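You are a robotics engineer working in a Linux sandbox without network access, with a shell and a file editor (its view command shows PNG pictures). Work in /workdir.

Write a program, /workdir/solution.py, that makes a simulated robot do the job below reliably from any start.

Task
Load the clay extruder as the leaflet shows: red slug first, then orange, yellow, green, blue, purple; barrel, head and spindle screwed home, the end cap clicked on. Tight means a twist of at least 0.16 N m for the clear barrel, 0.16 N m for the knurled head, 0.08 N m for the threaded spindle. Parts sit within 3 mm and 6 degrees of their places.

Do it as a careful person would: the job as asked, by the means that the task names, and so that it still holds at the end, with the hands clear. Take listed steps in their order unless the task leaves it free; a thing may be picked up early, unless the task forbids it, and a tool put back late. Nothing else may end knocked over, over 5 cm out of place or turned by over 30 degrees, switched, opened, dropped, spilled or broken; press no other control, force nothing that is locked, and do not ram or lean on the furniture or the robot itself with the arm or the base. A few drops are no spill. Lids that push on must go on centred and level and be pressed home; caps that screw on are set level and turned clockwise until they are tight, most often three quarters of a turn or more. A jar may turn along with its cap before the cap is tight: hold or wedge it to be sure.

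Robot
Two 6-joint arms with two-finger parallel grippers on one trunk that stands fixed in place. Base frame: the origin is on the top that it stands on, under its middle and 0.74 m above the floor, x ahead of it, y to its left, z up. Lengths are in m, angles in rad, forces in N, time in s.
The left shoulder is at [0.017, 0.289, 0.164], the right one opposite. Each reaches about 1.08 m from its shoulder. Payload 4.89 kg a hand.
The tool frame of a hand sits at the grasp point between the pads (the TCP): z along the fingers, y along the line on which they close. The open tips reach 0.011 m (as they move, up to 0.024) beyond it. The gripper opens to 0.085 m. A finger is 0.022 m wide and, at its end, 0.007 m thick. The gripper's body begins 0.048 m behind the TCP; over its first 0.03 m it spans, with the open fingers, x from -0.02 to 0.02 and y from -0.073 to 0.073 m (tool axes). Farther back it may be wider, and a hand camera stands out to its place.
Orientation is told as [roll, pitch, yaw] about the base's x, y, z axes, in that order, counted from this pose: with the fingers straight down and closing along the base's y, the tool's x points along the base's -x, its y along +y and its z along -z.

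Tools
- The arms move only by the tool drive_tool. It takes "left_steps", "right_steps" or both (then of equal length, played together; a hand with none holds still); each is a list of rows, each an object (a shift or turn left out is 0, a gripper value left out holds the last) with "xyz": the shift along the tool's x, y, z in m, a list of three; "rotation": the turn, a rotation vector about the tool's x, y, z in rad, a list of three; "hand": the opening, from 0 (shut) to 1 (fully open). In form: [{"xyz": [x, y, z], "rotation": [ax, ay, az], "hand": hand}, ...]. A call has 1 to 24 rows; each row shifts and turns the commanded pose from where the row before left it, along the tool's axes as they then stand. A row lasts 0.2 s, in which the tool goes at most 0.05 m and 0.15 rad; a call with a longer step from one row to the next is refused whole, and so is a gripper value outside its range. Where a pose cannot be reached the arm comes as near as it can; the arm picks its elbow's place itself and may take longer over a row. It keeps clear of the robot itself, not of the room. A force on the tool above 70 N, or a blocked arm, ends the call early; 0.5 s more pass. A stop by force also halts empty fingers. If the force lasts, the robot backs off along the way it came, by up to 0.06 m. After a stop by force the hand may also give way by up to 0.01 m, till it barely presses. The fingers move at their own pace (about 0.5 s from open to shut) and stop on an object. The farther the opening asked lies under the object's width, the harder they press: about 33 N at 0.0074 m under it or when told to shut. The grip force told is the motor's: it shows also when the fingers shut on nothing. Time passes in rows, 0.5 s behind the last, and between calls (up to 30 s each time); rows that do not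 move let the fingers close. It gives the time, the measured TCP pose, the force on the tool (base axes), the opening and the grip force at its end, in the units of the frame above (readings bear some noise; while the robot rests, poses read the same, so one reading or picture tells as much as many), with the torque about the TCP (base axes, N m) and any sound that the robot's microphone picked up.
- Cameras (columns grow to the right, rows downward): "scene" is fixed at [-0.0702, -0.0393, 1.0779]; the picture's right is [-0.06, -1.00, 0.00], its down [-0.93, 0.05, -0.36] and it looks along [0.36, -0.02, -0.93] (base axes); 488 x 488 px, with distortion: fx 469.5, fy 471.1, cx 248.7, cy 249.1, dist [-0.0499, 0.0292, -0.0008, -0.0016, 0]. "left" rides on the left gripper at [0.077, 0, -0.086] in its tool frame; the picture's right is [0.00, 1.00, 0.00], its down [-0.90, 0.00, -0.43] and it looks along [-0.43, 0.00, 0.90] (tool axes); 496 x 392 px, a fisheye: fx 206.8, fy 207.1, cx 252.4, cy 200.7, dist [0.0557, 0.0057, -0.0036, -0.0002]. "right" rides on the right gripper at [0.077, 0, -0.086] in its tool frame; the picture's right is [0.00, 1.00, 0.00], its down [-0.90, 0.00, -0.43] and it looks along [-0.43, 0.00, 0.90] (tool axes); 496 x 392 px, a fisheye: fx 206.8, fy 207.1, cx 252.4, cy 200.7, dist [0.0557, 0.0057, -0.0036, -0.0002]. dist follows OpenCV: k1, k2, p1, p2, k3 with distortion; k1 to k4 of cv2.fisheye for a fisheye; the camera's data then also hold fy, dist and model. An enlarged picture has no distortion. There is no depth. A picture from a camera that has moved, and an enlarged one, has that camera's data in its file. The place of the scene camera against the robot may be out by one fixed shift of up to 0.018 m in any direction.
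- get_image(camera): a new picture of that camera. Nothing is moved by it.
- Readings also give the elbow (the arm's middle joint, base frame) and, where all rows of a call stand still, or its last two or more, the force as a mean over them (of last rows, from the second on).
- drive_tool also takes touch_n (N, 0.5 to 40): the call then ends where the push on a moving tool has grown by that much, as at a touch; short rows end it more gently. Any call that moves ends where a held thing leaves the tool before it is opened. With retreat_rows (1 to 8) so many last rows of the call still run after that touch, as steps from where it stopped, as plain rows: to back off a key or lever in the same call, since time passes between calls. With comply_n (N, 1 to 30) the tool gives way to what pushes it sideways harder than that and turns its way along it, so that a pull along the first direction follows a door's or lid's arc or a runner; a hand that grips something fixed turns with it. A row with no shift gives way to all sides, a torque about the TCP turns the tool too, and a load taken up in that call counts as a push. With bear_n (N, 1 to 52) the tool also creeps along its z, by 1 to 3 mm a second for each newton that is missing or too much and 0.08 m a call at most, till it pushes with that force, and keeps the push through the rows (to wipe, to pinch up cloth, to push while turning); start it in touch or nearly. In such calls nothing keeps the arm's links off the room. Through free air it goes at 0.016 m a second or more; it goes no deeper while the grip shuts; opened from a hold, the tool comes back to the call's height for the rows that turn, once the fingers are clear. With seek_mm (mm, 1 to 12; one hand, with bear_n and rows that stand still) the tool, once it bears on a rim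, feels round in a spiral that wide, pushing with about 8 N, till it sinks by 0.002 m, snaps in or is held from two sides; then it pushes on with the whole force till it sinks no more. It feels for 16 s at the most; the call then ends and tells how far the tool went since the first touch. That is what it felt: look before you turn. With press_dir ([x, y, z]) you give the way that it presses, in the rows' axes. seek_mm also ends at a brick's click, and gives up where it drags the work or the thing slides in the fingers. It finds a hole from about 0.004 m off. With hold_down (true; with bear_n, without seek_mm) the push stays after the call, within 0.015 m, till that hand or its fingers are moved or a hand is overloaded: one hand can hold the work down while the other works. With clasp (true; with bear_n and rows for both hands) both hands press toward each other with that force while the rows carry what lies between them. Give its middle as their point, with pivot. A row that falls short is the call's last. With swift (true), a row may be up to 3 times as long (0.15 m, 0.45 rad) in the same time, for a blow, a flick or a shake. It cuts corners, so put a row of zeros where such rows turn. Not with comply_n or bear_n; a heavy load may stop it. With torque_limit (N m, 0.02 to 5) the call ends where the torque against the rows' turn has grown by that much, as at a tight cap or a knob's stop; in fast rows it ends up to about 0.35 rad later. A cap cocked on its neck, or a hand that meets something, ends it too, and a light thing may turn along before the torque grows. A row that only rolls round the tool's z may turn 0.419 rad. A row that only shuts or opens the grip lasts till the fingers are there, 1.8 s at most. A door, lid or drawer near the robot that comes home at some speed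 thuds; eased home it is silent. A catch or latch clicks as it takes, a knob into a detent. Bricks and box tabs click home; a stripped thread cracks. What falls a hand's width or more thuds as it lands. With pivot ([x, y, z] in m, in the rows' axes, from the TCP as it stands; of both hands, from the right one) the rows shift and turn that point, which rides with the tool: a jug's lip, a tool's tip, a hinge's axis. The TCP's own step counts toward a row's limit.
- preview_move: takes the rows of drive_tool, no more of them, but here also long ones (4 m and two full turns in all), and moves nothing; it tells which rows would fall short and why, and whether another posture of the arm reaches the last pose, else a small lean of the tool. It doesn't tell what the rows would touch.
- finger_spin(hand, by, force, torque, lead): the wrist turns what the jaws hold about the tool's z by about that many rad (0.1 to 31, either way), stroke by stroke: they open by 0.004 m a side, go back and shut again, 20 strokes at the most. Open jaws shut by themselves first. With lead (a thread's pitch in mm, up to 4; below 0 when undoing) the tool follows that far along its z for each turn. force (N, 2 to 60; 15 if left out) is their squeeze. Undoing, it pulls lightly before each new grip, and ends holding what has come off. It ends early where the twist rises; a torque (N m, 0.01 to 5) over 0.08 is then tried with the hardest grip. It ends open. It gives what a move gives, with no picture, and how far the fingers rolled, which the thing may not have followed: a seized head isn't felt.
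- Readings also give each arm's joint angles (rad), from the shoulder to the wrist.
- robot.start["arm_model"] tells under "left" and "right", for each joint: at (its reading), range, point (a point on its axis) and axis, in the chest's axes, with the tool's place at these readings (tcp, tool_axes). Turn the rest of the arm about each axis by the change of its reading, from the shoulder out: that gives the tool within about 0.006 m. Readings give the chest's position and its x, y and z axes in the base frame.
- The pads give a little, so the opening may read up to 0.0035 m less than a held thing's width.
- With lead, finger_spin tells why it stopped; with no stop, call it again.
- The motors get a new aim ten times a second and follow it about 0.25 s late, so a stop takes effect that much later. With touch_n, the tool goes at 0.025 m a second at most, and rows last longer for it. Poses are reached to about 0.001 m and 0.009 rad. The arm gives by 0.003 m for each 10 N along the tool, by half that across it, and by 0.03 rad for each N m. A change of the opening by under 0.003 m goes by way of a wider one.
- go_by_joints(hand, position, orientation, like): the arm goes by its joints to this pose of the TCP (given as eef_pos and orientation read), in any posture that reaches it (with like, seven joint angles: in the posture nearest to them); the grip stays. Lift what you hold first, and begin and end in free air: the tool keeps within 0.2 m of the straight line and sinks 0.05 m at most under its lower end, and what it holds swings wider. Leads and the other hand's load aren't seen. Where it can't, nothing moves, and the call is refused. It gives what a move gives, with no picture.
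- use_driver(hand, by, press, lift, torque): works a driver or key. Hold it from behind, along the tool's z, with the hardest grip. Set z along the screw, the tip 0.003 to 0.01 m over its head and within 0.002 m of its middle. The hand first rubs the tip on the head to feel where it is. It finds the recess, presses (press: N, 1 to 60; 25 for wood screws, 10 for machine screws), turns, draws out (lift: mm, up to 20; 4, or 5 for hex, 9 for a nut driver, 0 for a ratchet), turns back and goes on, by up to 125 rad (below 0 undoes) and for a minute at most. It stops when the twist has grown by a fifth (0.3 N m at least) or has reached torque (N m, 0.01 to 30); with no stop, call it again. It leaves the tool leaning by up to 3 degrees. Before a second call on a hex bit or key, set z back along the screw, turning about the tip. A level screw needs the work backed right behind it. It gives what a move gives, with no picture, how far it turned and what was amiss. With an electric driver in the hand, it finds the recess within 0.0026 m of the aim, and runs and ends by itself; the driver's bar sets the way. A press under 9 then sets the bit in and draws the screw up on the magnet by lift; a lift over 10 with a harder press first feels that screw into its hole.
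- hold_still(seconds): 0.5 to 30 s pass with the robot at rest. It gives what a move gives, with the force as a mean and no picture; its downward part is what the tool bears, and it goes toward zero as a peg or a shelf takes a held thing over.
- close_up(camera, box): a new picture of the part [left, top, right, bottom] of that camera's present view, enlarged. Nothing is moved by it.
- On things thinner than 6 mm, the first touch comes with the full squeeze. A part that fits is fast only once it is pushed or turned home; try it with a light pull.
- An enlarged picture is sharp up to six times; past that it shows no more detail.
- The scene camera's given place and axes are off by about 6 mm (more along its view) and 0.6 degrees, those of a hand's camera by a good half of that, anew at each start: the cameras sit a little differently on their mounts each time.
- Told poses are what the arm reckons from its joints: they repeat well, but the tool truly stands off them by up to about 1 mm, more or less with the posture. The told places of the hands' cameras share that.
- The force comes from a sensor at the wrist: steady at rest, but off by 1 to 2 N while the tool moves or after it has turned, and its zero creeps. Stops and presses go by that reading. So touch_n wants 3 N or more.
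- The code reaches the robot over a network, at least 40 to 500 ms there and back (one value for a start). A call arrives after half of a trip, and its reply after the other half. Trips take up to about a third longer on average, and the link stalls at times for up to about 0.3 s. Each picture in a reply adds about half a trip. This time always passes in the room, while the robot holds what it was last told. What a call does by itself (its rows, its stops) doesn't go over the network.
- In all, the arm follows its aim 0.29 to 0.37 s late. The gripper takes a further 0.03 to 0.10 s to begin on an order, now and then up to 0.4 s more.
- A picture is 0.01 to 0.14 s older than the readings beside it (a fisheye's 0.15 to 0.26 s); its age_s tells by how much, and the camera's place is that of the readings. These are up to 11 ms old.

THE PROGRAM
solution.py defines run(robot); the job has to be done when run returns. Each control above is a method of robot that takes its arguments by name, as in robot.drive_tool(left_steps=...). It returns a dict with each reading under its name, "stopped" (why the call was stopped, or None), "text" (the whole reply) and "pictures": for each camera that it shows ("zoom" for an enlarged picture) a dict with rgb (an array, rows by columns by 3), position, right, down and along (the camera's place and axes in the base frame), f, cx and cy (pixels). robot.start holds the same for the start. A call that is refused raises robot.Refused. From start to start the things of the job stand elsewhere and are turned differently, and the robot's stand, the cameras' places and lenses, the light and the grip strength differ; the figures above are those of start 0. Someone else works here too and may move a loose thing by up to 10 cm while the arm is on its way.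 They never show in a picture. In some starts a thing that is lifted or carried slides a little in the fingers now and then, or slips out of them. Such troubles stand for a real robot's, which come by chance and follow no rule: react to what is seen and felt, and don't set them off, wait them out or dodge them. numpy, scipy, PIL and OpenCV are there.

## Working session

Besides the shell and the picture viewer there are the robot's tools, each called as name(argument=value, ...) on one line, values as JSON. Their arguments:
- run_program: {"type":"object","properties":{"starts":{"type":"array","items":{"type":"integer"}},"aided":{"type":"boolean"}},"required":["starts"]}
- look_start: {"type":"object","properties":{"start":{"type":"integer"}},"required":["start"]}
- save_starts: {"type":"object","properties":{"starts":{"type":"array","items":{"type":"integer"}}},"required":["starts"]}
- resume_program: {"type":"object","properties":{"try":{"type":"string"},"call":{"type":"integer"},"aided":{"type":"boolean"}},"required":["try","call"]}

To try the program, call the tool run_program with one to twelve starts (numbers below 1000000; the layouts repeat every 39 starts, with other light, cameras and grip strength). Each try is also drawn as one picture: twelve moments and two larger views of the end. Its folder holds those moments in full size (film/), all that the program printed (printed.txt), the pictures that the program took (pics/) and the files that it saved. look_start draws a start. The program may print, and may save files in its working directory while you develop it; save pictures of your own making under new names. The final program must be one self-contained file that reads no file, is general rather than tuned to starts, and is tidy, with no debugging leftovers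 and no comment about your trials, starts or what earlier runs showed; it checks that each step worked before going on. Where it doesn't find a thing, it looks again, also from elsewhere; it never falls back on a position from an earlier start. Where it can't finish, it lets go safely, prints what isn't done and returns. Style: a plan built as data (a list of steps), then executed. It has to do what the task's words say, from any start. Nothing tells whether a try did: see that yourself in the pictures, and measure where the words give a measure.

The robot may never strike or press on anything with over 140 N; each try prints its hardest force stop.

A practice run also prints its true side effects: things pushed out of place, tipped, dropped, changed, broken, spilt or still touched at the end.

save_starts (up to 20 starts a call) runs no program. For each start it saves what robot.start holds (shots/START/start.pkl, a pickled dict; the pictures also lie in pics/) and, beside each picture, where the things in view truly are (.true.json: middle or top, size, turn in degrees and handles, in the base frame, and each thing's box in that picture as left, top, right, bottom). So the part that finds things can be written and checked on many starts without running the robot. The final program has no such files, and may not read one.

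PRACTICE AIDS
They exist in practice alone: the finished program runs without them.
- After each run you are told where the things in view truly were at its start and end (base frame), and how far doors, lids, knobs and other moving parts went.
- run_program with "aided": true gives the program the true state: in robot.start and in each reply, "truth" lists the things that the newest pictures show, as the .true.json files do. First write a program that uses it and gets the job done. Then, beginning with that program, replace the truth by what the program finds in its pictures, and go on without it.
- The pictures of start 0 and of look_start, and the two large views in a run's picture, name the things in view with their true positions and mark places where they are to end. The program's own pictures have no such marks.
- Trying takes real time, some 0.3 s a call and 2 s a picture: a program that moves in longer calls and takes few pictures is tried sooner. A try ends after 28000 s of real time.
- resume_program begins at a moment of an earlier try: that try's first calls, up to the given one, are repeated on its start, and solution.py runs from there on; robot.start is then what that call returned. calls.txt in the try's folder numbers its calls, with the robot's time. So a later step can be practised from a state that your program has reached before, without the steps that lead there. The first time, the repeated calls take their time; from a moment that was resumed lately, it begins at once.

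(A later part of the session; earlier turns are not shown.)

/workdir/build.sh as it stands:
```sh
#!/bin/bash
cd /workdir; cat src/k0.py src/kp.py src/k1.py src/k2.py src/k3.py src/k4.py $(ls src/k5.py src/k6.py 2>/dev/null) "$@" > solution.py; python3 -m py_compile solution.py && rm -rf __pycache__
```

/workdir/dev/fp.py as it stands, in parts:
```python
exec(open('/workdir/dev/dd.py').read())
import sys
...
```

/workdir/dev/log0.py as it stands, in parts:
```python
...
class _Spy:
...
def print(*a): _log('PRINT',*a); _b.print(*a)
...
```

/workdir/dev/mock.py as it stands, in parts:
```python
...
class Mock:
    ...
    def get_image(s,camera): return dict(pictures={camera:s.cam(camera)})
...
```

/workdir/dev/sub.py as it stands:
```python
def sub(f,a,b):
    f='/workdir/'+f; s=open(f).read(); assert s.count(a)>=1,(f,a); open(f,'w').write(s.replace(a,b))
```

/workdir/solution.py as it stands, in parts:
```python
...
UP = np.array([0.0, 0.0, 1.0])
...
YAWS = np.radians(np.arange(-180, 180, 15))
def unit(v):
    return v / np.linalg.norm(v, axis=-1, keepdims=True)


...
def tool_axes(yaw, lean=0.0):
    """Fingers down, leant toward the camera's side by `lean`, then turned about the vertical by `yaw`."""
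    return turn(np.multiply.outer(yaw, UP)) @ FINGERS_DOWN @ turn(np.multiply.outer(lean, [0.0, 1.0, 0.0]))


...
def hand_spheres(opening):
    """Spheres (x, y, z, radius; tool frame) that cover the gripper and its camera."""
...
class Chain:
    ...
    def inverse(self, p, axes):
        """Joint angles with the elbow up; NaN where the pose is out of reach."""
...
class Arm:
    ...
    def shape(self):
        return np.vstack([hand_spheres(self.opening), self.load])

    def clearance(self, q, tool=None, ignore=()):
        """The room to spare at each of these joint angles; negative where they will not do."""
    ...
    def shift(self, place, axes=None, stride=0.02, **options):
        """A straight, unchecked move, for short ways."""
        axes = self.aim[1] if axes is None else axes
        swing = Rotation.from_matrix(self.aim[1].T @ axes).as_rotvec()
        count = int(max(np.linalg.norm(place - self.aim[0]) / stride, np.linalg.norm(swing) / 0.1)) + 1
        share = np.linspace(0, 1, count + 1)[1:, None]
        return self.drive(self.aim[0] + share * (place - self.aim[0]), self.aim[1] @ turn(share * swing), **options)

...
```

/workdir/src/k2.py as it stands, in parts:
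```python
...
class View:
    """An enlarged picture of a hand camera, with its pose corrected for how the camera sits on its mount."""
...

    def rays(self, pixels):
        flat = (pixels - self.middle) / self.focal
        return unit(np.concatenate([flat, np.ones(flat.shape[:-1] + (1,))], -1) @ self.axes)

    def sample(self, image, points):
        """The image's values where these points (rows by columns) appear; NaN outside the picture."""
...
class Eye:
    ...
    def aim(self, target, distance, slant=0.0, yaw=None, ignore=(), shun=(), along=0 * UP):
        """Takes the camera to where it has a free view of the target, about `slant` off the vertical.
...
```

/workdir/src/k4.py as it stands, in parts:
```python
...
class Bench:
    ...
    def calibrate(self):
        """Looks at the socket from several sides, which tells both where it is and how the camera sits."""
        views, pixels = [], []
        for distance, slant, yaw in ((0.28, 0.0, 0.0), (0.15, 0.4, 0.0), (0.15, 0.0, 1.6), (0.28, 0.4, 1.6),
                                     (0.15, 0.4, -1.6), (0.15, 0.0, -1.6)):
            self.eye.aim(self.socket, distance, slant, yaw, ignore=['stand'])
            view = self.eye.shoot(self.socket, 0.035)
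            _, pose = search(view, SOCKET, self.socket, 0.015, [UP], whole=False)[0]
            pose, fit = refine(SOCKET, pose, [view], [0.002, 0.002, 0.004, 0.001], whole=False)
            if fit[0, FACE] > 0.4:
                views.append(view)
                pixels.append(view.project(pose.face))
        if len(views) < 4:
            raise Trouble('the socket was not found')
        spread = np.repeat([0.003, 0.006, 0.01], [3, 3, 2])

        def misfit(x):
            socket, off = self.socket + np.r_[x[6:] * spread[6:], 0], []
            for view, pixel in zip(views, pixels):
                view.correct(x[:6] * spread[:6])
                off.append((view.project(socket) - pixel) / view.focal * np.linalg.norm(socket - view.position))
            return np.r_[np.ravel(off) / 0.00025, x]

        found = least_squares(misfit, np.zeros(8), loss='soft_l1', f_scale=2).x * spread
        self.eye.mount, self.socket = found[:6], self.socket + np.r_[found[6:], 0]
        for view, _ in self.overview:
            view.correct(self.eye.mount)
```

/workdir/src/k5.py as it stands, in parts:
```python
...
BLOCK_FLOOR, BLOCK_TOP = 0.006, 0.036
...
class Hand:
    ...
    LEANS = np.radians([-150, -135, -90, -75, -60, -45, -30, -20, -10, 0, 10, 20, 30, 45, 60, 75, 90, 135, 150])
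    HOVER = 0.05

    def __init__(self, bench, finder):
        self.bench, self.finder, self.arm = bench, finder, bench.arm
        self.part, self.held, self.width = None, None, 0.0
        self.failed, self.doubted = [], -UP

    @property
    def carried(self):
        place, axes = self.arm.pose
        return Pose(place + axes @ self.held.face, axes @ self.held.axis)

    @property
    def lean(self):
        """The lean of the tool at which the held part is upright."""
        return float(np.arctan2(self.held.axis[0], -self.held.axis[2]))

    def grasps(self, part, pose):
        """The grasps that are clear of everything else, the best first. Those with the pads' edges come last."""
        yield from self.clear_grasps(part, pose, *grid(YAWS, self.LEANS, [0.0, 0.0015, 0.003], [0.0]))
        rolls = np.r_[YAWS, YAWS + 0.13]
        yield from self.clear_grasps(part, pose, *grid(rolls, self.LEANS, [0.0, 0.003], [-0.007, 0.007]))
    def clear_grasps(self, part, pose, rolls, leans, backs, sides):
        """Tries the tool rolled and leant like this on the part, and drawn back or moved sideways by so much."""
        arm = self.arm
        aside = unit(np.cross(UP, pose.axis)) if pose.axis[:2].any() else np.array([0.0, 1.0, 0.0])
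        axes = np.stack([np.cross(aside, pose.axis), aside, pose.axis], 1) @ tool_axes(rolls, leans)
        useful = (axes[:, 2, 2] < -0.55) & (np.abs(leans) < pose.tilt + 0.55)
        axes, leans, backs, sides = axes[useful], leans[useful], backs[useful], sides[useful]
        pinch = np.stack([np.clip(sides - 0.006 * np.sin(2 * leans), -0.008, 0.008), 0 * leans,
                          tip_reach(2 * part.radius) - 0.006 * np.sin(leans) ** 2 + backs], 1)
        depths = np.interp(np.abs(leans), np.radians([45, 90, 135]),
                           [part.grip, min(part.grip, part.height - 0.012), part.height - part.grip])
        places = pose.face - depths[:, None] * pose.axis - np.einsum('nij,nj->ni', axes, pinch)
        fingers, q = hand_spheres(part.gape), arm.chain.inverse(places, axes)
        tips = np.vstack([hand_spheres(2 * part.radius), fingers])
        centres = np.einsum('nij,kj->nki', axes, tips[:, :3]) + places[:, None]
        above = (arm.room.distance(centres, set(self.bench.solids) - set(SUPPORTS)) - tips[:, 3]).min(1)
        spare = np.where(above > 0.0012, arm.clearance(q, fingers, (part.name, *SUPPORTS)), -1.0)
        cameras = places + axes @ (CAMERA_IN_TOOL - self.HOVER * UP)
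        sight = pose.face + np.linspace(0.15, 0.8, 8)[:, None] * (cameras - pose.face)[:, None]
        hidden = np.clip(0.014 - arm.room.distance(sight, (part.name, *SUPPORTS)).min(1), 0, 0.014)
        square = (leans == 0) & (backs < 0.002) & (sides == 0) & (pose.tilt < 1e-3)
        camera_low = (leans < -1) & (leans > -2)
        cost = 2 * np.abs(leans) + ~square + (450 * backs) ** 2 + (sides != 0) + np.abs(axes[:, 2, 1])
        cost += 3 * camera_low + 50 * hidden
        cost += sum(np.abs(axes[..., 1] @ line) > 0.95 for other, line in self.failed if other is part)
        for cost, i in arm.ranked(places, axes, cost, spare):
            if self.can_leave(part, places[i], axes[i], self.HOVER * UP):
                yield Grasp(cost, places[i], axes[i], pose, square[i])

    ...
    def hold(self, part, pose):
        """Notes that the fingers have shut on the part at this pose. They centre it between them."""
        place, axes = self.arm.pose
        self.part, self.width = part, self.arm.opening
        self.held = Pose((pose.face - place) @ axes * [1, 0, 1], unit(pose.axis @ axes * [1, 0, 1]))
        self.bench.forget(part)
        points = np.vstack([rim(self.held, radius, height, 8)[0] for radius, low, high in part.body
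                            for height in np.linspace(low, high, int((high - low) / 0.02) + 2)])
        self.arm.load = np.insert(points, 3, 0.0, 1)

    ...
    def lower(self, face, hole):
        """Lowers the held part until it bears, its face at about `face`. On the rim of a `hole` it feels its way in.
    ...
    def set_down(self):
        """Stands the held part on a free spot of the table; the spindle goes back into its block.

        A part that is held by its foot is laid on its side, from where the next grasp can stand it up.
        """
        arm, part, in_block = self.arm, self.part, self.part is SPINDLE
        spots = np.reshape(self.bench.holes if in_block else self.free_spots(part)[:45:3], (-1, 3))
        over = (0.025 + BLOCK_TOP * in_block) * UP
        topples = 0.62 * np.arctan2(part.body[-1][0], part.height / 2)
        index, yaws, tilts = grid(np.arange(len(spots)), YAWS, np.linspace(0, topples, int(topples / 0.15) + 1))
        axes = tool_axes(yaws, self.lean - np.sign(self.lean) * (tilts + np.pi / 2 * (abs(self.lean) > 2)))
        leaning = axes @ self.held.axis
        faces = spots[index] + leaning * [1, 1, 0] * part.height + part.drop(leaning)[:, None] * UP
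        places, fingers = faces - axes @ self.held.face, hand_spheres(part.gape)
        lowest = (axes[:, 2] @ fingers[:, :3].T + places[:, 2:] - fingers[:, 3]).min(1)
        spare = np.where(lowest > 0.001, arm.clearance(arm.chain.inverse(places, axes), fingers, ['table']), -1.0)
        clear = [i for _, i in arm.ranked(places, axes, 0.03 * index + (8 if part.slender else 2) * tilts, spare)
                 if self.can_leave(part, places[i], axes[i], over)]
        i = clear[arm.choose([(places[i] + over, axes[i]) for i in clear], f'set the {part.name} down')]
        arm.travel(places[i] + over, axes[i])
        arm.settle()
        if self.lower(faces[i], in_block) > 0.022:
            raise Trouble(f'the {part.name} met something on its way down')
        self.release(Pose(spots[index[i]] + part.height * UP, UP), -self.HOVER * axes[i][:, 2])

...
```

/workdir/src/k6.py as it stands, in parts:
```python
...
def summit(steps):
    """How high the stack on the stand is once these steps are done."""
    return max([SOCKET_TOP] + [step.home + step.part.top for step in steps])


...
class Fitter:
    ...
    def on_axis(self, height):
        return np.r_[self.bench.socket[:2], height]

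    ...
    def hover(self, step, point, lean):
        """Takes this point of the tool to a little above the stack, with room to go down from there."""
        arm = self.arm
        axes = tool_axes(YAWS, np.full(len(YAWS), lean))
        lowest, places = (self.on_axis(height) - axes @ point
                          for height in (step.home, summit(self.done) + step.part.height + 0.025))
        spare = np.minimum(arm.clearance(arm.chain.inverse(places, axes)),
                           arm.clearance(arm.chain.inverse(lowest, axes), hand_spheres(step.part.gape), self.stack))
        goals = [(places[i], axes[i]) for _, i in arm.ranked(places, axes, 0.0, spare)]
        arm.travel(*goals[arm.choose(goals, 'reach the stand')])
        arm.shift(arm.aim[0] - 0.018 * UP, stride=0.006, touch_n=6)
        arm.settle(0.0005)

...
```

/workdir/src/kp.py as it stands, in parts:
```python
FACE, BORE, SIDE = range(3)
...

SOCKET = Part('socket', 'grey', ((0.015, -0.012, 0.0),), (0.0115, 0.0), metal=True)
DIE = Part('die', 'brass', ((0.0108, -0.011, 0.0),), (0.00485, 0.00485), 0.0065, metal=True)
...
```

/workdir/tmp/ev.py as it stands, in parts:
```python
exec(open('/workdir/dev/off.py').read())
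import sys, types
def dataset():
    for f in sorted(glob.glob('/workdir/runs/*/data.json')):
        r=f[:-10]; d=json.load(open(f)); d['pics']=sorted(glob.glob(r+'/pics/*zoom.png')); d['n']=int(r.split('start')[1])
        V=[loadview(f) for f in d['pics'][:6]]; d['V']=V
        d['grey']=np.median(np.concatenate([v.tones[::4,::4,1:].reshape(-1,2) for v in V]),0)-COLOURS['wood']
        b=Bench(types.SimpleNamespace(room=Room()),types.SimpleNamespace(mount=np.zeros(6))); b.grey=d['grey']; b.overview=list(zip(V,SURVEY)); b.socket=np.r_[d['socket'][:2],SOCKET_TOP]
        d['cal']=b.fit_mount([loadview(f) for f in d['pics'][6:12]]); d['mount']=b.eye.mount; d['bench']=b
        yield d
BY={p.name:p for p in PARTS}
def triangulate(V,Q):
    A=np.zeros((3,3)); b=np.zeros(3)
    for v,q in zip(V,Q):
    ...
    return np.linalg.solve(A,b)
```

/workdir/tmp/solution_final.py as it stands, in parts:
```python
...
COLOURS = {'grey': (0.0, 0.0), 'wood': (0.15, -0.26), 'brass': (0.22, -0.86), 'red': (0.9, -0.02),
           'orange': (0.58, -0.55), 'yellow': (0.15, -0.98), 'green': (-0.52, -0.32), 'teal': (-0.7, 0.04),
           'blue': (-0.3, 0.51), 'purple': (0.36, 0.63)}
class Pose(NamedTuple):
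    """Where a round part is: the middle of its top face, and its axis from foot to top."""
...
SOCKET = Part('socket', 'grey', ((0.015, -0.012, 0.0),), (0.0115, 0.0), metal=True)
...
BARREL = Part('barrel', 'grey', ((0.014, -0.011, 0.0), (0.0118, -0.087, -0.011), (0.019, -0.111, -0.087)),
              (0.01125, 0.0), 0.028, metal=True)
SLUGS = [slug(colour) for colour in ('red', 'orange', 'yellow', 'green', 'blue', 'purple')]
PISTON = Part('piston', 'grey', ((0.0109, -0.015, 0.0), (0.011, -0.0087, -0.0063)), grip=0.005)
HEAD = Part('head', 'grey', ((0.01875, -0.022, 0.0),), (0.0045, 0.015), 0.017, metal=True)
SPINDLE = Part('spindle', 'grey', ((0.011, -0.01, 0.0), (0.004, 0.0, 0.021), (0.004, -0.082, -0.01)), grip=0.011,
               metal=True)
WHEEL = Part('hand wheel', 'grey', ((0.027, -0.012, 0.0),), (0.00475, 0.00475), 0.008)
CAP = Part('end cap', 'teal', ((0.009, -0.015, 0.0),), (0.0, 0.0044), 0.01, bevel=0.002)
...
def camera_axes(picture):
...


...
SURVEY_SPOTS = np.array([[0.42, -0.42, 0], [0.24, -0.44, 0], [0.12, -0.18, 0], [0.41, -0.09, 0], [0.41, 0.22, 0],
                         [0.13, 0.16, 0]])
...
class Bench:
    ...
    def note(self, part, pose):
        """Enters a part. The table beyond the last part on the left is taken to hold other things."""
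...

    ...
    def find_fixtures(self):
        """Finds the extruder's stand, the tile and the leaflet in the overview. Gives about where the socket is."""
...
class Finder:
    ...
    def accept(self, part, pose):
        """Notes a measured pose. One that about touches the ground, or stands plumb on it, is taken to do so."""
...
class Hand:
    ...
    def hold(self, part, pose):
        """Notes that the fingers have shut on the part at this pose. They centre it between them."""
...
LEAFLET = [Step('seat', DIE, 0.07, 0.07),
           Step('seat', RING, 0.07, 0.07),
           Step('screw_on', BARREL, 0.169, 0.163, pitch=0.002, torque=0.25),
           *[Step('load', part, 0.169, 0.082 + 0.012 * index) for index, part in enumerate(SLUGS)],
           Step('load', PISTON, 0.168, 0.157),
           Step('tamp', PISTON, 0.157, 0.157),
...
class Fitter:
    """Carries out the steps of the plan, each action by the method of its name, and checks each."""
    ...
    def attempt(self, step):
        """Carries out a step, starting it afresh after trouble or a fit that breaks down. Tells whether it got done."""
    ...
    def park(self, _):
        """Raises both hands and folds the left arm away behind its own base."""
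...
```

```bash
cd /workdir && python3 - <<'EOF'
exec(open('dev/sub.py').read())
sub('src/kp.py',"((0.015, -0.012, 0.0),), (0.0115, 0.0), metal=True)","((0.0143, -0.012, 0.0),), (0.0115, 0.0), metal=True)")
sub('src/k4.py',"if fit[0, FACE] > 0.4:","if fit[0, FACE] > 0.7:")
sub('src/k2.py','''    def rays(self, pixels):
        flat = (pixels - self.middle) / self.focal
        return unit(np.concatenate([flat, np.ones(flat.shape[:-1] + (1,))], -1) @ self.axes)

''','')
sub('src/kp.py','''    @property
    def slender(self):''','''    @property
    def sag(self):
        """The extra room it needs below it, since a part that is gripped deep can slide far in the fingers."""
        return max(self.grip - 0.011, 0.0)

    @property
    def slender(self):''')
sub('src/k5.py',"        self.arm.load = np.insert(points, 3, 0.0, 1)","        self.arm.load = np.insert(np.unique(np.vstack([points, points + part.sag * UP]), axis=0), 3, 0.0, 1)")
sub('src/k5.py',"over = (0.025 + BLOCK_TOP * in_block) * UP","over = (0.025 + part.sag + BLOCK_TOP * in_block) * UP")
sub('src/k5.py',"if self.lower(faces[i], in_block) > 0.022:","if self.lower(faces[i], in_block) > 0.022 + part.sag:")
sub('src/k6.py','''        arm = self.arm
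        axes = tool_axes(YAWS, np.full(len(YAWS), lean))
        lowest, places = (self.on_axis(height) - axes @ point
                          for height in (step.home, summit(self.done) + step.part.height + 0.025))
        spare = np.minimum(arm.clearance(arm.chain.inverse(places, axes)),
                           arm.clearance(arm.chain.inverse(lowest, axes), hand_spheres(step.part.gape), self.stack))''','''        arm, part = self.arm, step.part
        axes = tool_axes(YAWS, np.full(len(YAWS), lean))
        lowest, places = (self.on_axis(height) - axes @ point
                          for height in (step.home, summit(self.done) + part.height + part.sag + 0.025))
        spare = np.minimum(arm.clearance(arm.chain.inverse(places, axes)),
                           arm.clearance(arm.chain.inverse(lowest, axes), hand_spheres(part.gape), self.stack))''')
sub('src/k6.py',"arm.shift(arm.aim[0] - 0.018 * UP, stride=0.006, touch_n=6)","arm.shift(arm.aim[0] - (0.018 + part.sag) * UP, stride=0.006, touch_n=6)")
open('dev/dd.py','a').write('''
View.rays=lambda self,pixels: unit(np.concatenate([(pixels-self.middle)/self.focal,np.ones(np.shape(pixels)[:-1]+(1,))],-1)@self.axes)
''')
EOF
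./build.sh; awk 'length>120' solution.py; cat dev/fuzz.py | head -50
```

```text
# python3 dev/fuzz.py FIRST LAST : planner on synthetic layouts (mock robot, no vision)
exec(open('/workdir/dev/ev.py').read())
cv2.setNumThreads(1)
D=list(dataset()); T=[truth_of(n) for n in range(27)]
POOL={p:np.array([t[tname(p)]['centre'][:2] for t in T if tname(p) in t]) for p in PARTS}
SL=np.vstack([POOL[s] for s in SLUGS]); POOL.update({s:SL for s in SLUGS})
measure=lambda p,v,near,*a:(1,Pose(near,UP)); righted=lambda p,pose,v:pose; match=lambda p,v,near,*a,**k:(1,Pose(near,UP))
def build(seed):
    rng=np.random.default_rng(seed); d=D[seed%len(D)]
    rob=Mock(d['n']); f=Fitter(rob); f.park(0); b=f.bench; b.overview=d['bench'].overview; b.find_fixtures(); b.socket=d['bench'].socket
    t=[l for l in d['looks'] if l[0]=='spindle'][0][3]; f.finder.accept(SPINDLE,Pose(np.r_[t['centre'][:2],0.088],UP))
    for p in rng.permutation(len(PARTS)):
        p=PARTS[p]
        if p is SPINDLE: continue
        while True:
            xy=POOL[p][rng.integers(len(POOL[p]))]+rng.normal(0,0.02,2); P=np.r_[xy,0.005]
            S=b.solids; g=b.ground(P)
            if min(S['leaflet'](P)-0.02,S['trunk'](P)-0.03,S['stand'](P)-0.004,S['block'](P),post_distance(P,f.arm.chain.base,0.09,1),post_distance(P,f.idle.chain.base,0.09,1))<p.radius+0.002: continue
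            if any(abs(S[k](P*[1,1,0]+0.002*UP))<0.001+p.body[-1][0] and S[k](P*[1,1,0])>-0.0049 for k in ('tile','plate') if k in S): continue
            if g>0 and p not in SLUGS: continue
            if any(np.hypot(*(q.face[:2]-xy))<p.body[-1][0]+o.body[-1][0]+0.02 for o,q in b.poses.items()): continue
            break
        f.finder.accept(p,Pose(np.r_[xy,g+p.height],UP))
    def locate(p):
        f.finder.examine(p,b.poses[p]); return b.poses[p]
    f.finder.locate=locate; f.finder.glance=lambda p,pose,**k:(1,pose)
    f.eye.shoot=lambda t,s:types.SimpleNamespace(position=f.arm.pose[0]+f.arm.pose[1]@CAMERA_IN_TOOL)
    grip0=f.arm.grip; f.cur=None
    f.arm.grip=lambda w:grip0(w if w else 2*f.cur.radius)
    f.hand.lower=lambda face,hole:(f.arm.shift(face-f.arm.aim[1]@f.hand.held.face),0)[1]; f.arm.spin=lambda by,p,t:(f.arm.shift(f.arm.aim[0]-0.006*UP),(18.5,True))[1]
    f.click_on=f.seat; f.hand.feel=lambda:None
    pk=f.hand.pick
    def pick(p): f.cur=p; return pk(p)
    f.hand.pick=pick
    return f,rob
if __name__=='__main__' and sys.argv[0].endswith('fuzz.py'):
  import builtins
  ATTEMPTS=2
  for seed in (range(int(sys.argv[1]),int(sys.argv[2])) if len(sys.argv)==3 else map(int,sys.argv[2:])):
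    f,rob=build(seed); t=time.time(); log=[]; b=f.bench
    print=lambda *a:log.append(a[0])
    for s in make_plan()[4:]:
        f.cur=s.part
        if not f.attempt(s):
            log.append('!! %s at %s'%(s,b.poses[s.part].face if s.part in b.poses else None))
            if s.action!='make_room_for': log.append('FAIL'); break
    builtins.print(seed,b.socket[:2],'sim',round(rob.t),'cpu',round(time.time()-t),log,flush=True)
```

```bash
cd /workdir && head -c 600 dev/ev.py; echo; (timeout 520 python3 dev/fuzz.py 100 112 > tmp/fzA.txt 2>&1 & timeout 520 python3 dev/fuzz.py 112 124 > tmp/fzB.txt 2>&1; wait); cut -c1-260 tmp/fzA.txt tmp/fzB.txt
```

```text
exec(open('/workdir/dev/off.py').read())
def fit_mount(self, taken):
    views, pixels = [], []
    for view in taken:
        _, pose = search(view, SOCKET, self.socket, 0.015, [UP], whole=False)[0]
        pose, fit = refine(SOCKET, pose, [view], [0.002, 0.002, 0.004, 0.001], whole=False)
        if fit[0, FACE] > 0.4:
            views.append(view)
            pixels.append(view.project(pose.face))
    if len(views) < 4:
        raise Trouble('the socket was not found')
    spread = np.repeat([0.003, 0.006, 0.01], [3, 3, 2])

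    def misfit(x):
        socket, off = self.socket + np.r_[x[6:
100 [ 0.309 -0.101] sim 415 cpu 23 []
101 [ 0.26  -0.052] sim 464 cpu 32 []
102 [ 0.261 -0.051] sim 444 cpu 32 []
103 [ 0.26  -0.048] sim 453 cpu 32 []
104 [ 0.26 -0.05] sim 474 cpu 36 []
105 [ 0.312 -0.1  ] sim 477 cpu 25 []
106 [ 0.259 -0.05 ] sim 477 cpu 23 []
107 [ 0.311 -0.201] sim 441 cpu 22 []
108 [ 0.311 -0.099] sim 79 cpu 5 ['seat the die: no way to grip the die', 'seat the die: no way to grip the die', '!! seat the die at [ 0.145 -0.35   0.011]', 'FAIL']
109 [ 0.261 -0.051] sim 529 cpu 25 []
110 [ 0.309 -0.101] sim 422 cpu 20 []
111 [ 0.26  -0.052] sim 475 cpu 27 []
112 [ 0.261 -0.051] sim 418 cpu 20 []
113 [ 0.26  -0.048] sim 421 cpu 27 []
114 [ 0.26 -0.05] sim 439 cpu 30 []
115 [ 0.312 -0.1  ] sim 451 cpu 30 []
116 [ 0.259 -0.05 ] sim 440 cpu 31 []
117 [ 0.311 -0.201] sim 397 cpu 22 []
118 [ 0.311 -0.099] sim 442 cpu 21 []
119 [ 0.261 -0.051] sim 439 cpu 20 []
120 [ 0.309 -0.101] sim 467 cpu 23 []
121 [ 0.26  -0.052] sim 511 cpu 25 []
122 [ 0.261 -0.051] sim 427 cpu 21 []
123 [ 0.26  -0.048] sim 433 cpu 24 []
```

```bash
cd /workdir && ./build.sh dev/log0.py && tail -25 solution.py | cut -c1-160 | tail -8
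```

```text
    return r
_wrap(Fitter,'attempt',lambda s,r,step:_log('DONE' if r else 'FAILED',step,'call',_S['call'],'cpu %.0f'%_time.process_time()))
def print(*a): _log('PRINT',*a); _b.print(*a)
_run=run
def run(robot):
    global _AIDED
    _AIDED='truth' in robot.start
    _run(_Spy(robot))
```

run_program(starts=[411,412,28], aided=true)

```text
start 411: the program ran to its end; ended at 1093 s after 592 calls; force stops 0; side effects: none; picture: runs/060_start411/film.png
truly, at the start (base frame, m): brass die middle [0.357, 0.053, 0.006], turned -143.0 degrees; seal ring middle [0.105, 0.245, 0.004], turned -127.0 degrees; red clay slug middle [0.213, -0.003, 0.01], turned -67.0 degrees; orange clay slug middle [0.098, -0.041, 0.006], turned 122.0 degrees; yellow clay slug middle [0.406, 0.06, 0.006], turned 58.0 degrees; green clay slug middle [0.41, -0.038, 0.006], turned 138.0 degrees; blue clay slug middle [0.098, -0.175, 0.006], turned 127.0 degrees; purple clay slug middle [0.358, -0.126, 0.006], turned 99.0 degrees; white piston middle [0.026, 0.111, 0.008], turned -50.0 degrees; hand wheel middle [0.332, -0.328, 0.006], turned 87.0 degrees; clear barrel middle [0.329, 0.332, 0.056], turned 39.0 degrees; knurled head middle [0.126, -0.116, 0.011], turned -70.0 degrees; threaded spindle middle [0.341, -0.228, 0.058], turned -79.0 degrees; teal end cap middle [0.094, 0.007, 0.008], turned 167.0 degrees; extruder leaflet middle [0.556, 0.023, 0.133], turned -89.0 degrees; drilled pine block middle [0.341, -0.228, 0.018], turned -79.0 degrees
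truly, at the end (base frame, m): brass die middle [0.26, -0.05, 0.065], turned -143.0 degrees; seal ring middle [0.26, -0.05, 0.066], turned -141.0 degrees; red clay slug middle [0.26, -0.051, 0.076], turned -86.0 degrees; orange clay slug middle [0.261, -0.05, 0.088], turned 95.0 degrees; yellow clay slug middle [0.26, -0.051, 0.1], turned 51.0 degrees; green clay slug middle [0.26, -0.05, 0.112], turned 153.0 degrees; blue clay slug middle [0.26, -0.049, 0.124], turned 131.0 degrees; purple clay slug middle [0.26, -0.049, 0.136], turned 113.0 degrees; white piston middle [0.26, -0.05, 0.15], turned -95.0 degrees; hand wheel middle [0.26, -0.049, 0.25], turned 133.0 degrees; clear barrel middle [0.26, -0.05, 0.108], turned 25.0 degrees; knurled head middle [0.26, -0.05, 0.164], turned -95.0 degrees; threaded spindle middle [0.26, -0.05, 0.213], turned 175.0 degrees; teal end cap middle [0.26, -0.05, 0.264], turned 137.0 degrees; extruder leaflet middle [0.556, 0.023, 0.133], turned -89.0 degrees; drilled pine block middle [0.341, -0.228, 0.018], turned -79.0 degrees
The extruder is loaded.

start 412: the program ran to its end; ended at 1106 s after 551 calls; force stops 0; side effects: none; picture: runs/060_start412/film.png
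truly, at the start (base frame, m): brass die middle [0.164, -0.329, 0.006], turned -39.0 degrees; seal ring middle [0.19, -0.228, 0.004], turned 18.0 degrees; red clay slug middle [0.232, -0.102, 0.006], turned 156.0 degrees; orange clay slug middle [0.271, -0.199, 0.014], turned -6.0 degrees; yellow clay slug middle [0.459, -0.276, 0.006], turned -120.0 degrees; green clay slug middle [0.235, -0.403, 0.012], turned 163.0 degrees; blue clay slug middle [0.153, -0.135, 0.006], turned 59.0 degrees; purple clay slug middle [0.409, -0.216, 0.006], turned 76.0 degrees; white piston middle [0.063, -0.102, 0.008], turned -47.0 degrees; hand wheel middle [0.363, -0.54, 0.006], turned 171.0 degrees; clear barrel middle [0.317, 0.016, 0.056], turned -161.0 degrees; knurled head middle [0.434, 0.051, 0.011], turned -30.0 degrees; threaded spindle middle [0.428, -0.354, 0.058], turned -81.0 degrees; teal end cap middle [0.172, 0.004, 0.008], turned 157.0 degrees; drilled pine block middle [0.428, -0.354, 0.018], turned -81.0 degrees; extruder leaflet middle [0.609, -0.191, 0.133], turned -88.0 degrees
truly, at the end (base frame, m): brass die middle [0.311, -0.2, 0.065], turned -24.0 degrees; seal ring middle [0.311, -0.2, 0.066], turned -27.0 degrees; red clay slug middle [0.311, -0.2, 0.076], turned 141.0 degrees; orange clay slug middle [0.311, -0.199, 0.088], turned 1.0 degrees; yellow clay slug middle [0.311, -0.2, 0.1], turned -108.0 degrees; green clay slug middle [0.31, -0.2, 0.112], turned -155.0 degrees; blue clay slug middle [0.311, -0.2, 0.124], turned 16.0 degrees; purple clay slug middle [0.311, -0.2, 0.136], turned 73.0 degrees; white piston middle [0.311, -0.2, 0.15], turned -93.0 degrees; hand wheel middle [0.31, -0.199, 0.25], turned -129.0 degrees; clear barrel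 middle [0.31, -0.2, 0.108], turned 169.0 degrees; knurled head middle [0.31, -0.2, 0.164], turned -49.0 degrees; threaded spindle middle [0.31, -0.2, 0.213], turned -59.0 degrees; teal end cap middle [0.31, -0.2, 0.264], turned 111.0 degrees; extruder leaflet middle [0.609, -0.191, 0.133], turned -88.0 degrees; drilled pine block middle [0.428, -0.354, 0.018], turned -81.0 degrees
The extruder is loaded.

start 28: the program ran to its end; ended at 1130 s after 607 calls; force stops 0; side effects: none; picture: runs/060_start28/film.png
truly, at the start (base frame, m): brass die middle [0.153, -0.031, 0.006], turned 80.0 degrees; seal ring middle [0.186, 0.305, 0.004], turned 112.0 degrees; red clay slug middle [0.336, -0.047, 0.006], turned 0.0 degrees; orange clay slug middle [0.315, -0.366, 0.006], turned 5.0 degrees; yellow clay slug middle [0.315, -0.276, 0.006], turned -66.0 degrees; green clay slug middle [0.194, -0.3, 0.012], turned 27.0 degrees; blue clay slug middle [0.317, 0.038, 0.006], turned 6.0 degrees; purple clay slug middle [0.179, -0.097, 0.006], turned 131.0 degrees; white piston middle [0.301, 0.116, 0.008], turned -100.0 degrees; hand wheel middle [0.3, -0.425, 0.006], turned -82.0 degrees; clear barrel middle [0.11, -0.093, 0.056], turned 25.0 degrees; knurled head middle [0.123, 0.192, 0.011], turned 175.0 degrees; threaded spindle middle [0.336, -0.193, 0.058], turned -96.0 degrees; teal end cap middle [0.359, 0.052, 0.008], turned -59.0 degrees; extruder leaflet middle [0.555, 0.01, 0.133], turned -88.0 degrees; drilled pine block middle [0.336, -0.193, 0.018], turned -96.0 degrees
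truly, at the end (base frame, m): brass die middle [0.26, -0.05, 0.065], turned 68.0 degrees; seal ring middle [0.26, -0.05, 0.066], turned 82.0 degrees; red clay slug middle [0.261, -0.05, 0.076], turned 4.0 degrees; orange clay slug middle [0.26, -0.05, 0.088], turned 76.0 degrees; yellow clay slug middle [0.259, -0.05, 0.1], turned -10.0 degrees; green clay slug middle [0.26, -0.051, 0.112], turned 55.0 degrees; blue clay slug middle [0.261, -0.05, 0.124], turned 6.0 degrees; purple clay slug middle [0.259, -0.05, 0.136], turned 129.0 degrees; white piston middle [0.26, -0.05, 0.15], turned -113.0 degrees; hand wheel middle [0.26, -0.05, 0.25], turned -6.0 degrees; clear barrel middle [0.26, -0.05, 0.108], turned 12.0 degrees; knurled head middle [0.26, -0.05, 0.164], turned 151.0 degrees; threaded spindle middle [0.26, -0.05, 0.213], turned -64.0 degrees; teal end cap middle [0.26, -0.05, 0.264], turned -43.0 degrees; extruder leaflet middle [0.555, 0.01, 0.133], turned -88.0 degrees; drilled pine block middle [0.336, -0.193, 0.018], turned -96.0 degrees
seat the die: the die is no longer where it was
load the yellow slug: it slipped out of the fingers
The extruder is loaded.
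```

```bash
cd /workdir && for s in 411 412 28; do echo == $s; grep -E "prepared|PRINT|MOVED|lowered.*face-rests [0-9]{1,2}\.[0-9]" runs/060_start$s/log.txt | cut -c1-150 | grep -v -E "face-rests [01]\." | head -12; done; ./build.sh; wc -l solution.py; diff solution.py tmp/solution_final.py | grep -c '^[<>]'
```

```text
== 411
  64.8 prepared [ 0.2601 -0.0496  0.062 ] [-0.0011  0.002   0.0016 -0.0058 -0.0051 -0.0035] {'socket': [0.26, -0.05], 'piston': [0.03, 0.11], 'head': 
 265.9   lowered call 150 face-rests 2.3 xy [ 0.8 -0.2]
1093.1 PRINT The extruder is loaded.
== 412
  72.8 prepared [ 0.3102 -0.2     0.062 ] [ 0.0002  0.0023 -0.0086  0.001   0.004   0.0013] {'socket': [0.31, -0.2], 'piston': [0.06, -0.1], 'purple s
1105.2 PRINT The extruder is loaded.
== 28
  68.5 prepared [ 0.2602 -0.0502  0.062 ] [-0.0005  0.0043  0.0016  0.0067  0.0021  0.0056] {'socket': [0.26, -0.05], 'piston': [0.3, 0.11], 'blue slu
 261.7    MOVED brass die [0.153, -0.031, 0.006] -> [0.211, 0.048, 0.006] 0
 261.7 PRINT seat the die: the die is no longer where it was
 577.5 PRINT load the yellow slug: it slipped out of the fingers
1129.4 PRINT The extruder is loaded.
1528 solution.py
27
```

```bash
cd /workdir && grep prepared runs/060_start411/log.txt | cut -c1-120; cat > dev/slid411.py <<'EOF'

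import glob as _glob
def run(robot):
    global _AIDED
    _AIDED=True
    f=Fitter(_Spy(robot)); b=f.bench
    fol=f.idle.follow; f.idle.follow=lambda q:True; sh=f.arm.shift; f.arm.shift=f.idle.shift=lambda *a,**k:True; f.park(None); f.arm.shift=sh
    d='/workdir/runs/057_start411'
    Z=sorted(_glob.glob(d+'/pics/*_zoom.png'),key=lambda f:int(f.split('/')[-1].split('_')[0]))
    f.eye.mount=np.array([-0.0011,0.002,0.0016,-0.0058,-0.0051,-0.0035])
    def load(p):
        j=_json.load(open(p[:-4]+'.json')); j['rgb']=cv2.imread(p)[...,::-1]
        return View(j,(np.array(j['position']),camera_axes(j)),f.eye.mount,np.zeros(3,np.float32))
    ov=[(load(p),s) for p,s in zip(Z[:6],SURVEY_SPOTS)]
    tints=np.concatenate([v.tones[::4,::4,1:].reshape(-1,2) for v,_ in ov]); cast=np.float32([0,*(np.median(tints,0)-COLOURS['wood'])])
    for v,_ in ov: v.tones-=cast
    b.overview,f.eye.cast,b.socket=ov,cast,np.array([0.2601,-0.0496,0.062]); b.find_fixtures()
    b.poses[SOCKET]=Pose(b.socket,UP); b.sure.add(SOCKET)
    P=dict(zip([*SLUGS,PISTON,WHEEL,HEAD,CAP,BARREL],[(0.16,-0.02),(0.1,0.179),(0.406,0.06),(0.41,-0.038),(0.399,-0.3),(0.358,-0.126),(0.16,0.22),(0.332,-0.328),(0.126,-0.116),(0.219,0.24),(0.329,0.332)]))
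    for p,xy in P.items(): f.finder.accept(p,Pose(np.r_[xy,p.height],UP))
    f.finder.accept(SPINDLE,Pose(np.array([0.341,-0.228,0.088]),UP))
    f.done=LEAFLET[:2]
    for s in f.done: b.note(s.part,Pose(f.on_axis(s.home),UP))
    f.hand.hold(BARREL,Pose(np.array([0.3293,0.3324,0.161]),UP))
    fetch=f.hand.fetch
    def once(part): f.hand.fetch=fetch
    f.hand.fetch=once
    def tell(tag):
        r=robot.get_image(camera='scene')
        _b.print(tag,[(t['name'],t['centre'],t['tilt'],t['yaw']) for t in r['truth'] if t['name'] in ('clear barrel','seal ring')])
    for obj,name in ((f,'hover'),(f.hand,'lower'),(f.hand,'set_down')):
        def w(*a,_f=getattr(obj,name),_n=name):
            r=_f(*a); tell(f'{_n} {r}'); return r
        setattr(obj,name,w)
    _b.print('done' if f.attempt(LEAFLET[2]) else 'FAILED'); tell('end')
EOF
./build.sh dev/log0.py dev/slid411.py
```

```text
  64.8 prepared [ 0.2601 -0.0496  0.062 ] [-0.0011  0.002   0.0016 -0.0058 -0.0051 -0.0035] {'socket': [0.26, -0.05], 'p
```

resume_program(try="057_start411", call=246, aided=true)

```text
start 411: the program ran to its end; ended at 524 s after 42 calls; force stops 0; side effects: none; picture: runs/061_start411/film.png
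truly, at the start (base frame, m): brass die middle [0.357, 0.053, 0.006], turned -143.0 degrees; seal ring middle [0.105, 0.245, 0.004], turned -127.0 degrees; red clay slug middle [0.213, -0.003, 0.01], turned -67.0 degrees; orange clay slug middle [0.098, -0.041, 0.006], turned 122.0 degrees; yellow clay slug middle [0.406, 0.06, 0.006], turned 58.0 degrees; green clay slug middle [0.41, -0.038, 0.006], turned 138.0 degrees; blue clay slug middle [0.098, -0.175, 0.006], turned 127.0 degrees; purple clay slug middle [0.358, -0.126, 0.006], turned 99.0 degrees; white piston middle [0.026, 0.111, 0.008], turned -50.0 degrees; hand wheel middle [0.332, -0.328, 0.006], turned 87.0 degrees; clear barrel middle [0.329, 0.332, 0.056], turned 39.0 degrees; knurled head middle [0.126, -0.116, 0.011], turned -70.0 degrees; threaded spindle middle [0.341, -0.228, 0.058], turned -79.0 degrees; teal end cap middle [0.094, 0.007, 0.008], turned 167.0 degrees; extruder leaflet middle [0.556, 0.023, 0.133], turned -89.0 degrees; drilled pine block middle [0.341, -0.228, 0.018], turned -79.0 degrees
truly, at the end (base frame, m): brass die middle [0.26, -0.05, 0.065], turned -143.0 degrees; seal ring middle [0.26, -0.05, 0.066], turned -156.0 degrees; red clay slug middle [0.16, -0.02, 0.006], turned -78.0 degrees; orange clay slug middle [0.1, 0.179, 0.006], turned 137.0 degrees; yellow clay slug middle [0.406, 0.06, 0.006], turned 58.0 degrees; green clay slug middle [0.41, -0.038, 0.006], turned 138.0 degrees; purple clay slug middle [0.358, -0.126, 0.006], turned 99.0 degrees; white piston middle [0.16, 0.22, 0.008], turned -65.0 degrees; hand wheel middle [0.332, -0.328, 0.006], turned 87.0 degrees; clear barrel middle [0.26, -0.05, 0.108], turned 50.0 degrees; knurled head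 middle [0.126, -0.116, 0.011], turned -70.0 degrees; threaded spindle middle [0.341, -0.228, 0.058], turned -79.0 degrees; teal end cap middle [0.219, 0.24, 0.008], turned 152.0 degrees; drilled pine block middle [0.341, -0.228, 0.018], turned -79.0 degrees; white glazed tile middle [0.23, -0.25, 0.003], turned -90.0 degrees; extruder leaflet middle [0.556, 0.023, 0.133], turned -89.0 degrees
hover None [('clear barrel', [0.26, -0.05, 0.114], 0, 34.0)]
lower 0.024899740003776594 [('clear barrel', [0.26, -0.05, 0.114], 0, 34.0)]
screw on the barrel: it does not bear where it should
lower 0.024999997500122703 [('clear barrel', [0.26, 0.059, 0.056], 1, 48.0)]
set_down None [('seal ring', [0.26, -0.05, 0.066], 0, -156.0), ('clear barrel', [0.26, 0.059, 0.056], 0, 48.0)]
hover None [('seal ring', [0.26, -0.05, 0.066], 0, -156.0), ('clear barrel', [0.26, -0.05, 0.133], 0, 33.0)]
lower 0.00010085082577906967 [('seal ring', [0.26, -0.05, 0.066], 0, -156.0), ('clear barrel', [0.26, -0.05, 0.114], 0, 33.0)]
done
end [('seal ring', [0.26, -0.05, 0.066], 0, -156.0), ('clear barrel', [0.26, -0.05, 0.108], 0, 50.0)]
```

```bash
cd /workdir && ./build.sh && cp solution.py tmp/solution_062.py && wc -l solution.py && grep -c -E "open\(|_log|truth|#" solution.py; tail -9 solution.py
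```

```text
1528 solution.py
0


def run(robot):
    plan, fitter = make_plan(), Fitter(robot)
    for step in plan:
        if not fitter.attempt(step) and step.action != 'make_room_for':
            print('Not done:', ', '.join(str(each) for each in LEAFLET if each not in fitter.done))
            return
    print('The extruder is loaded.')
```

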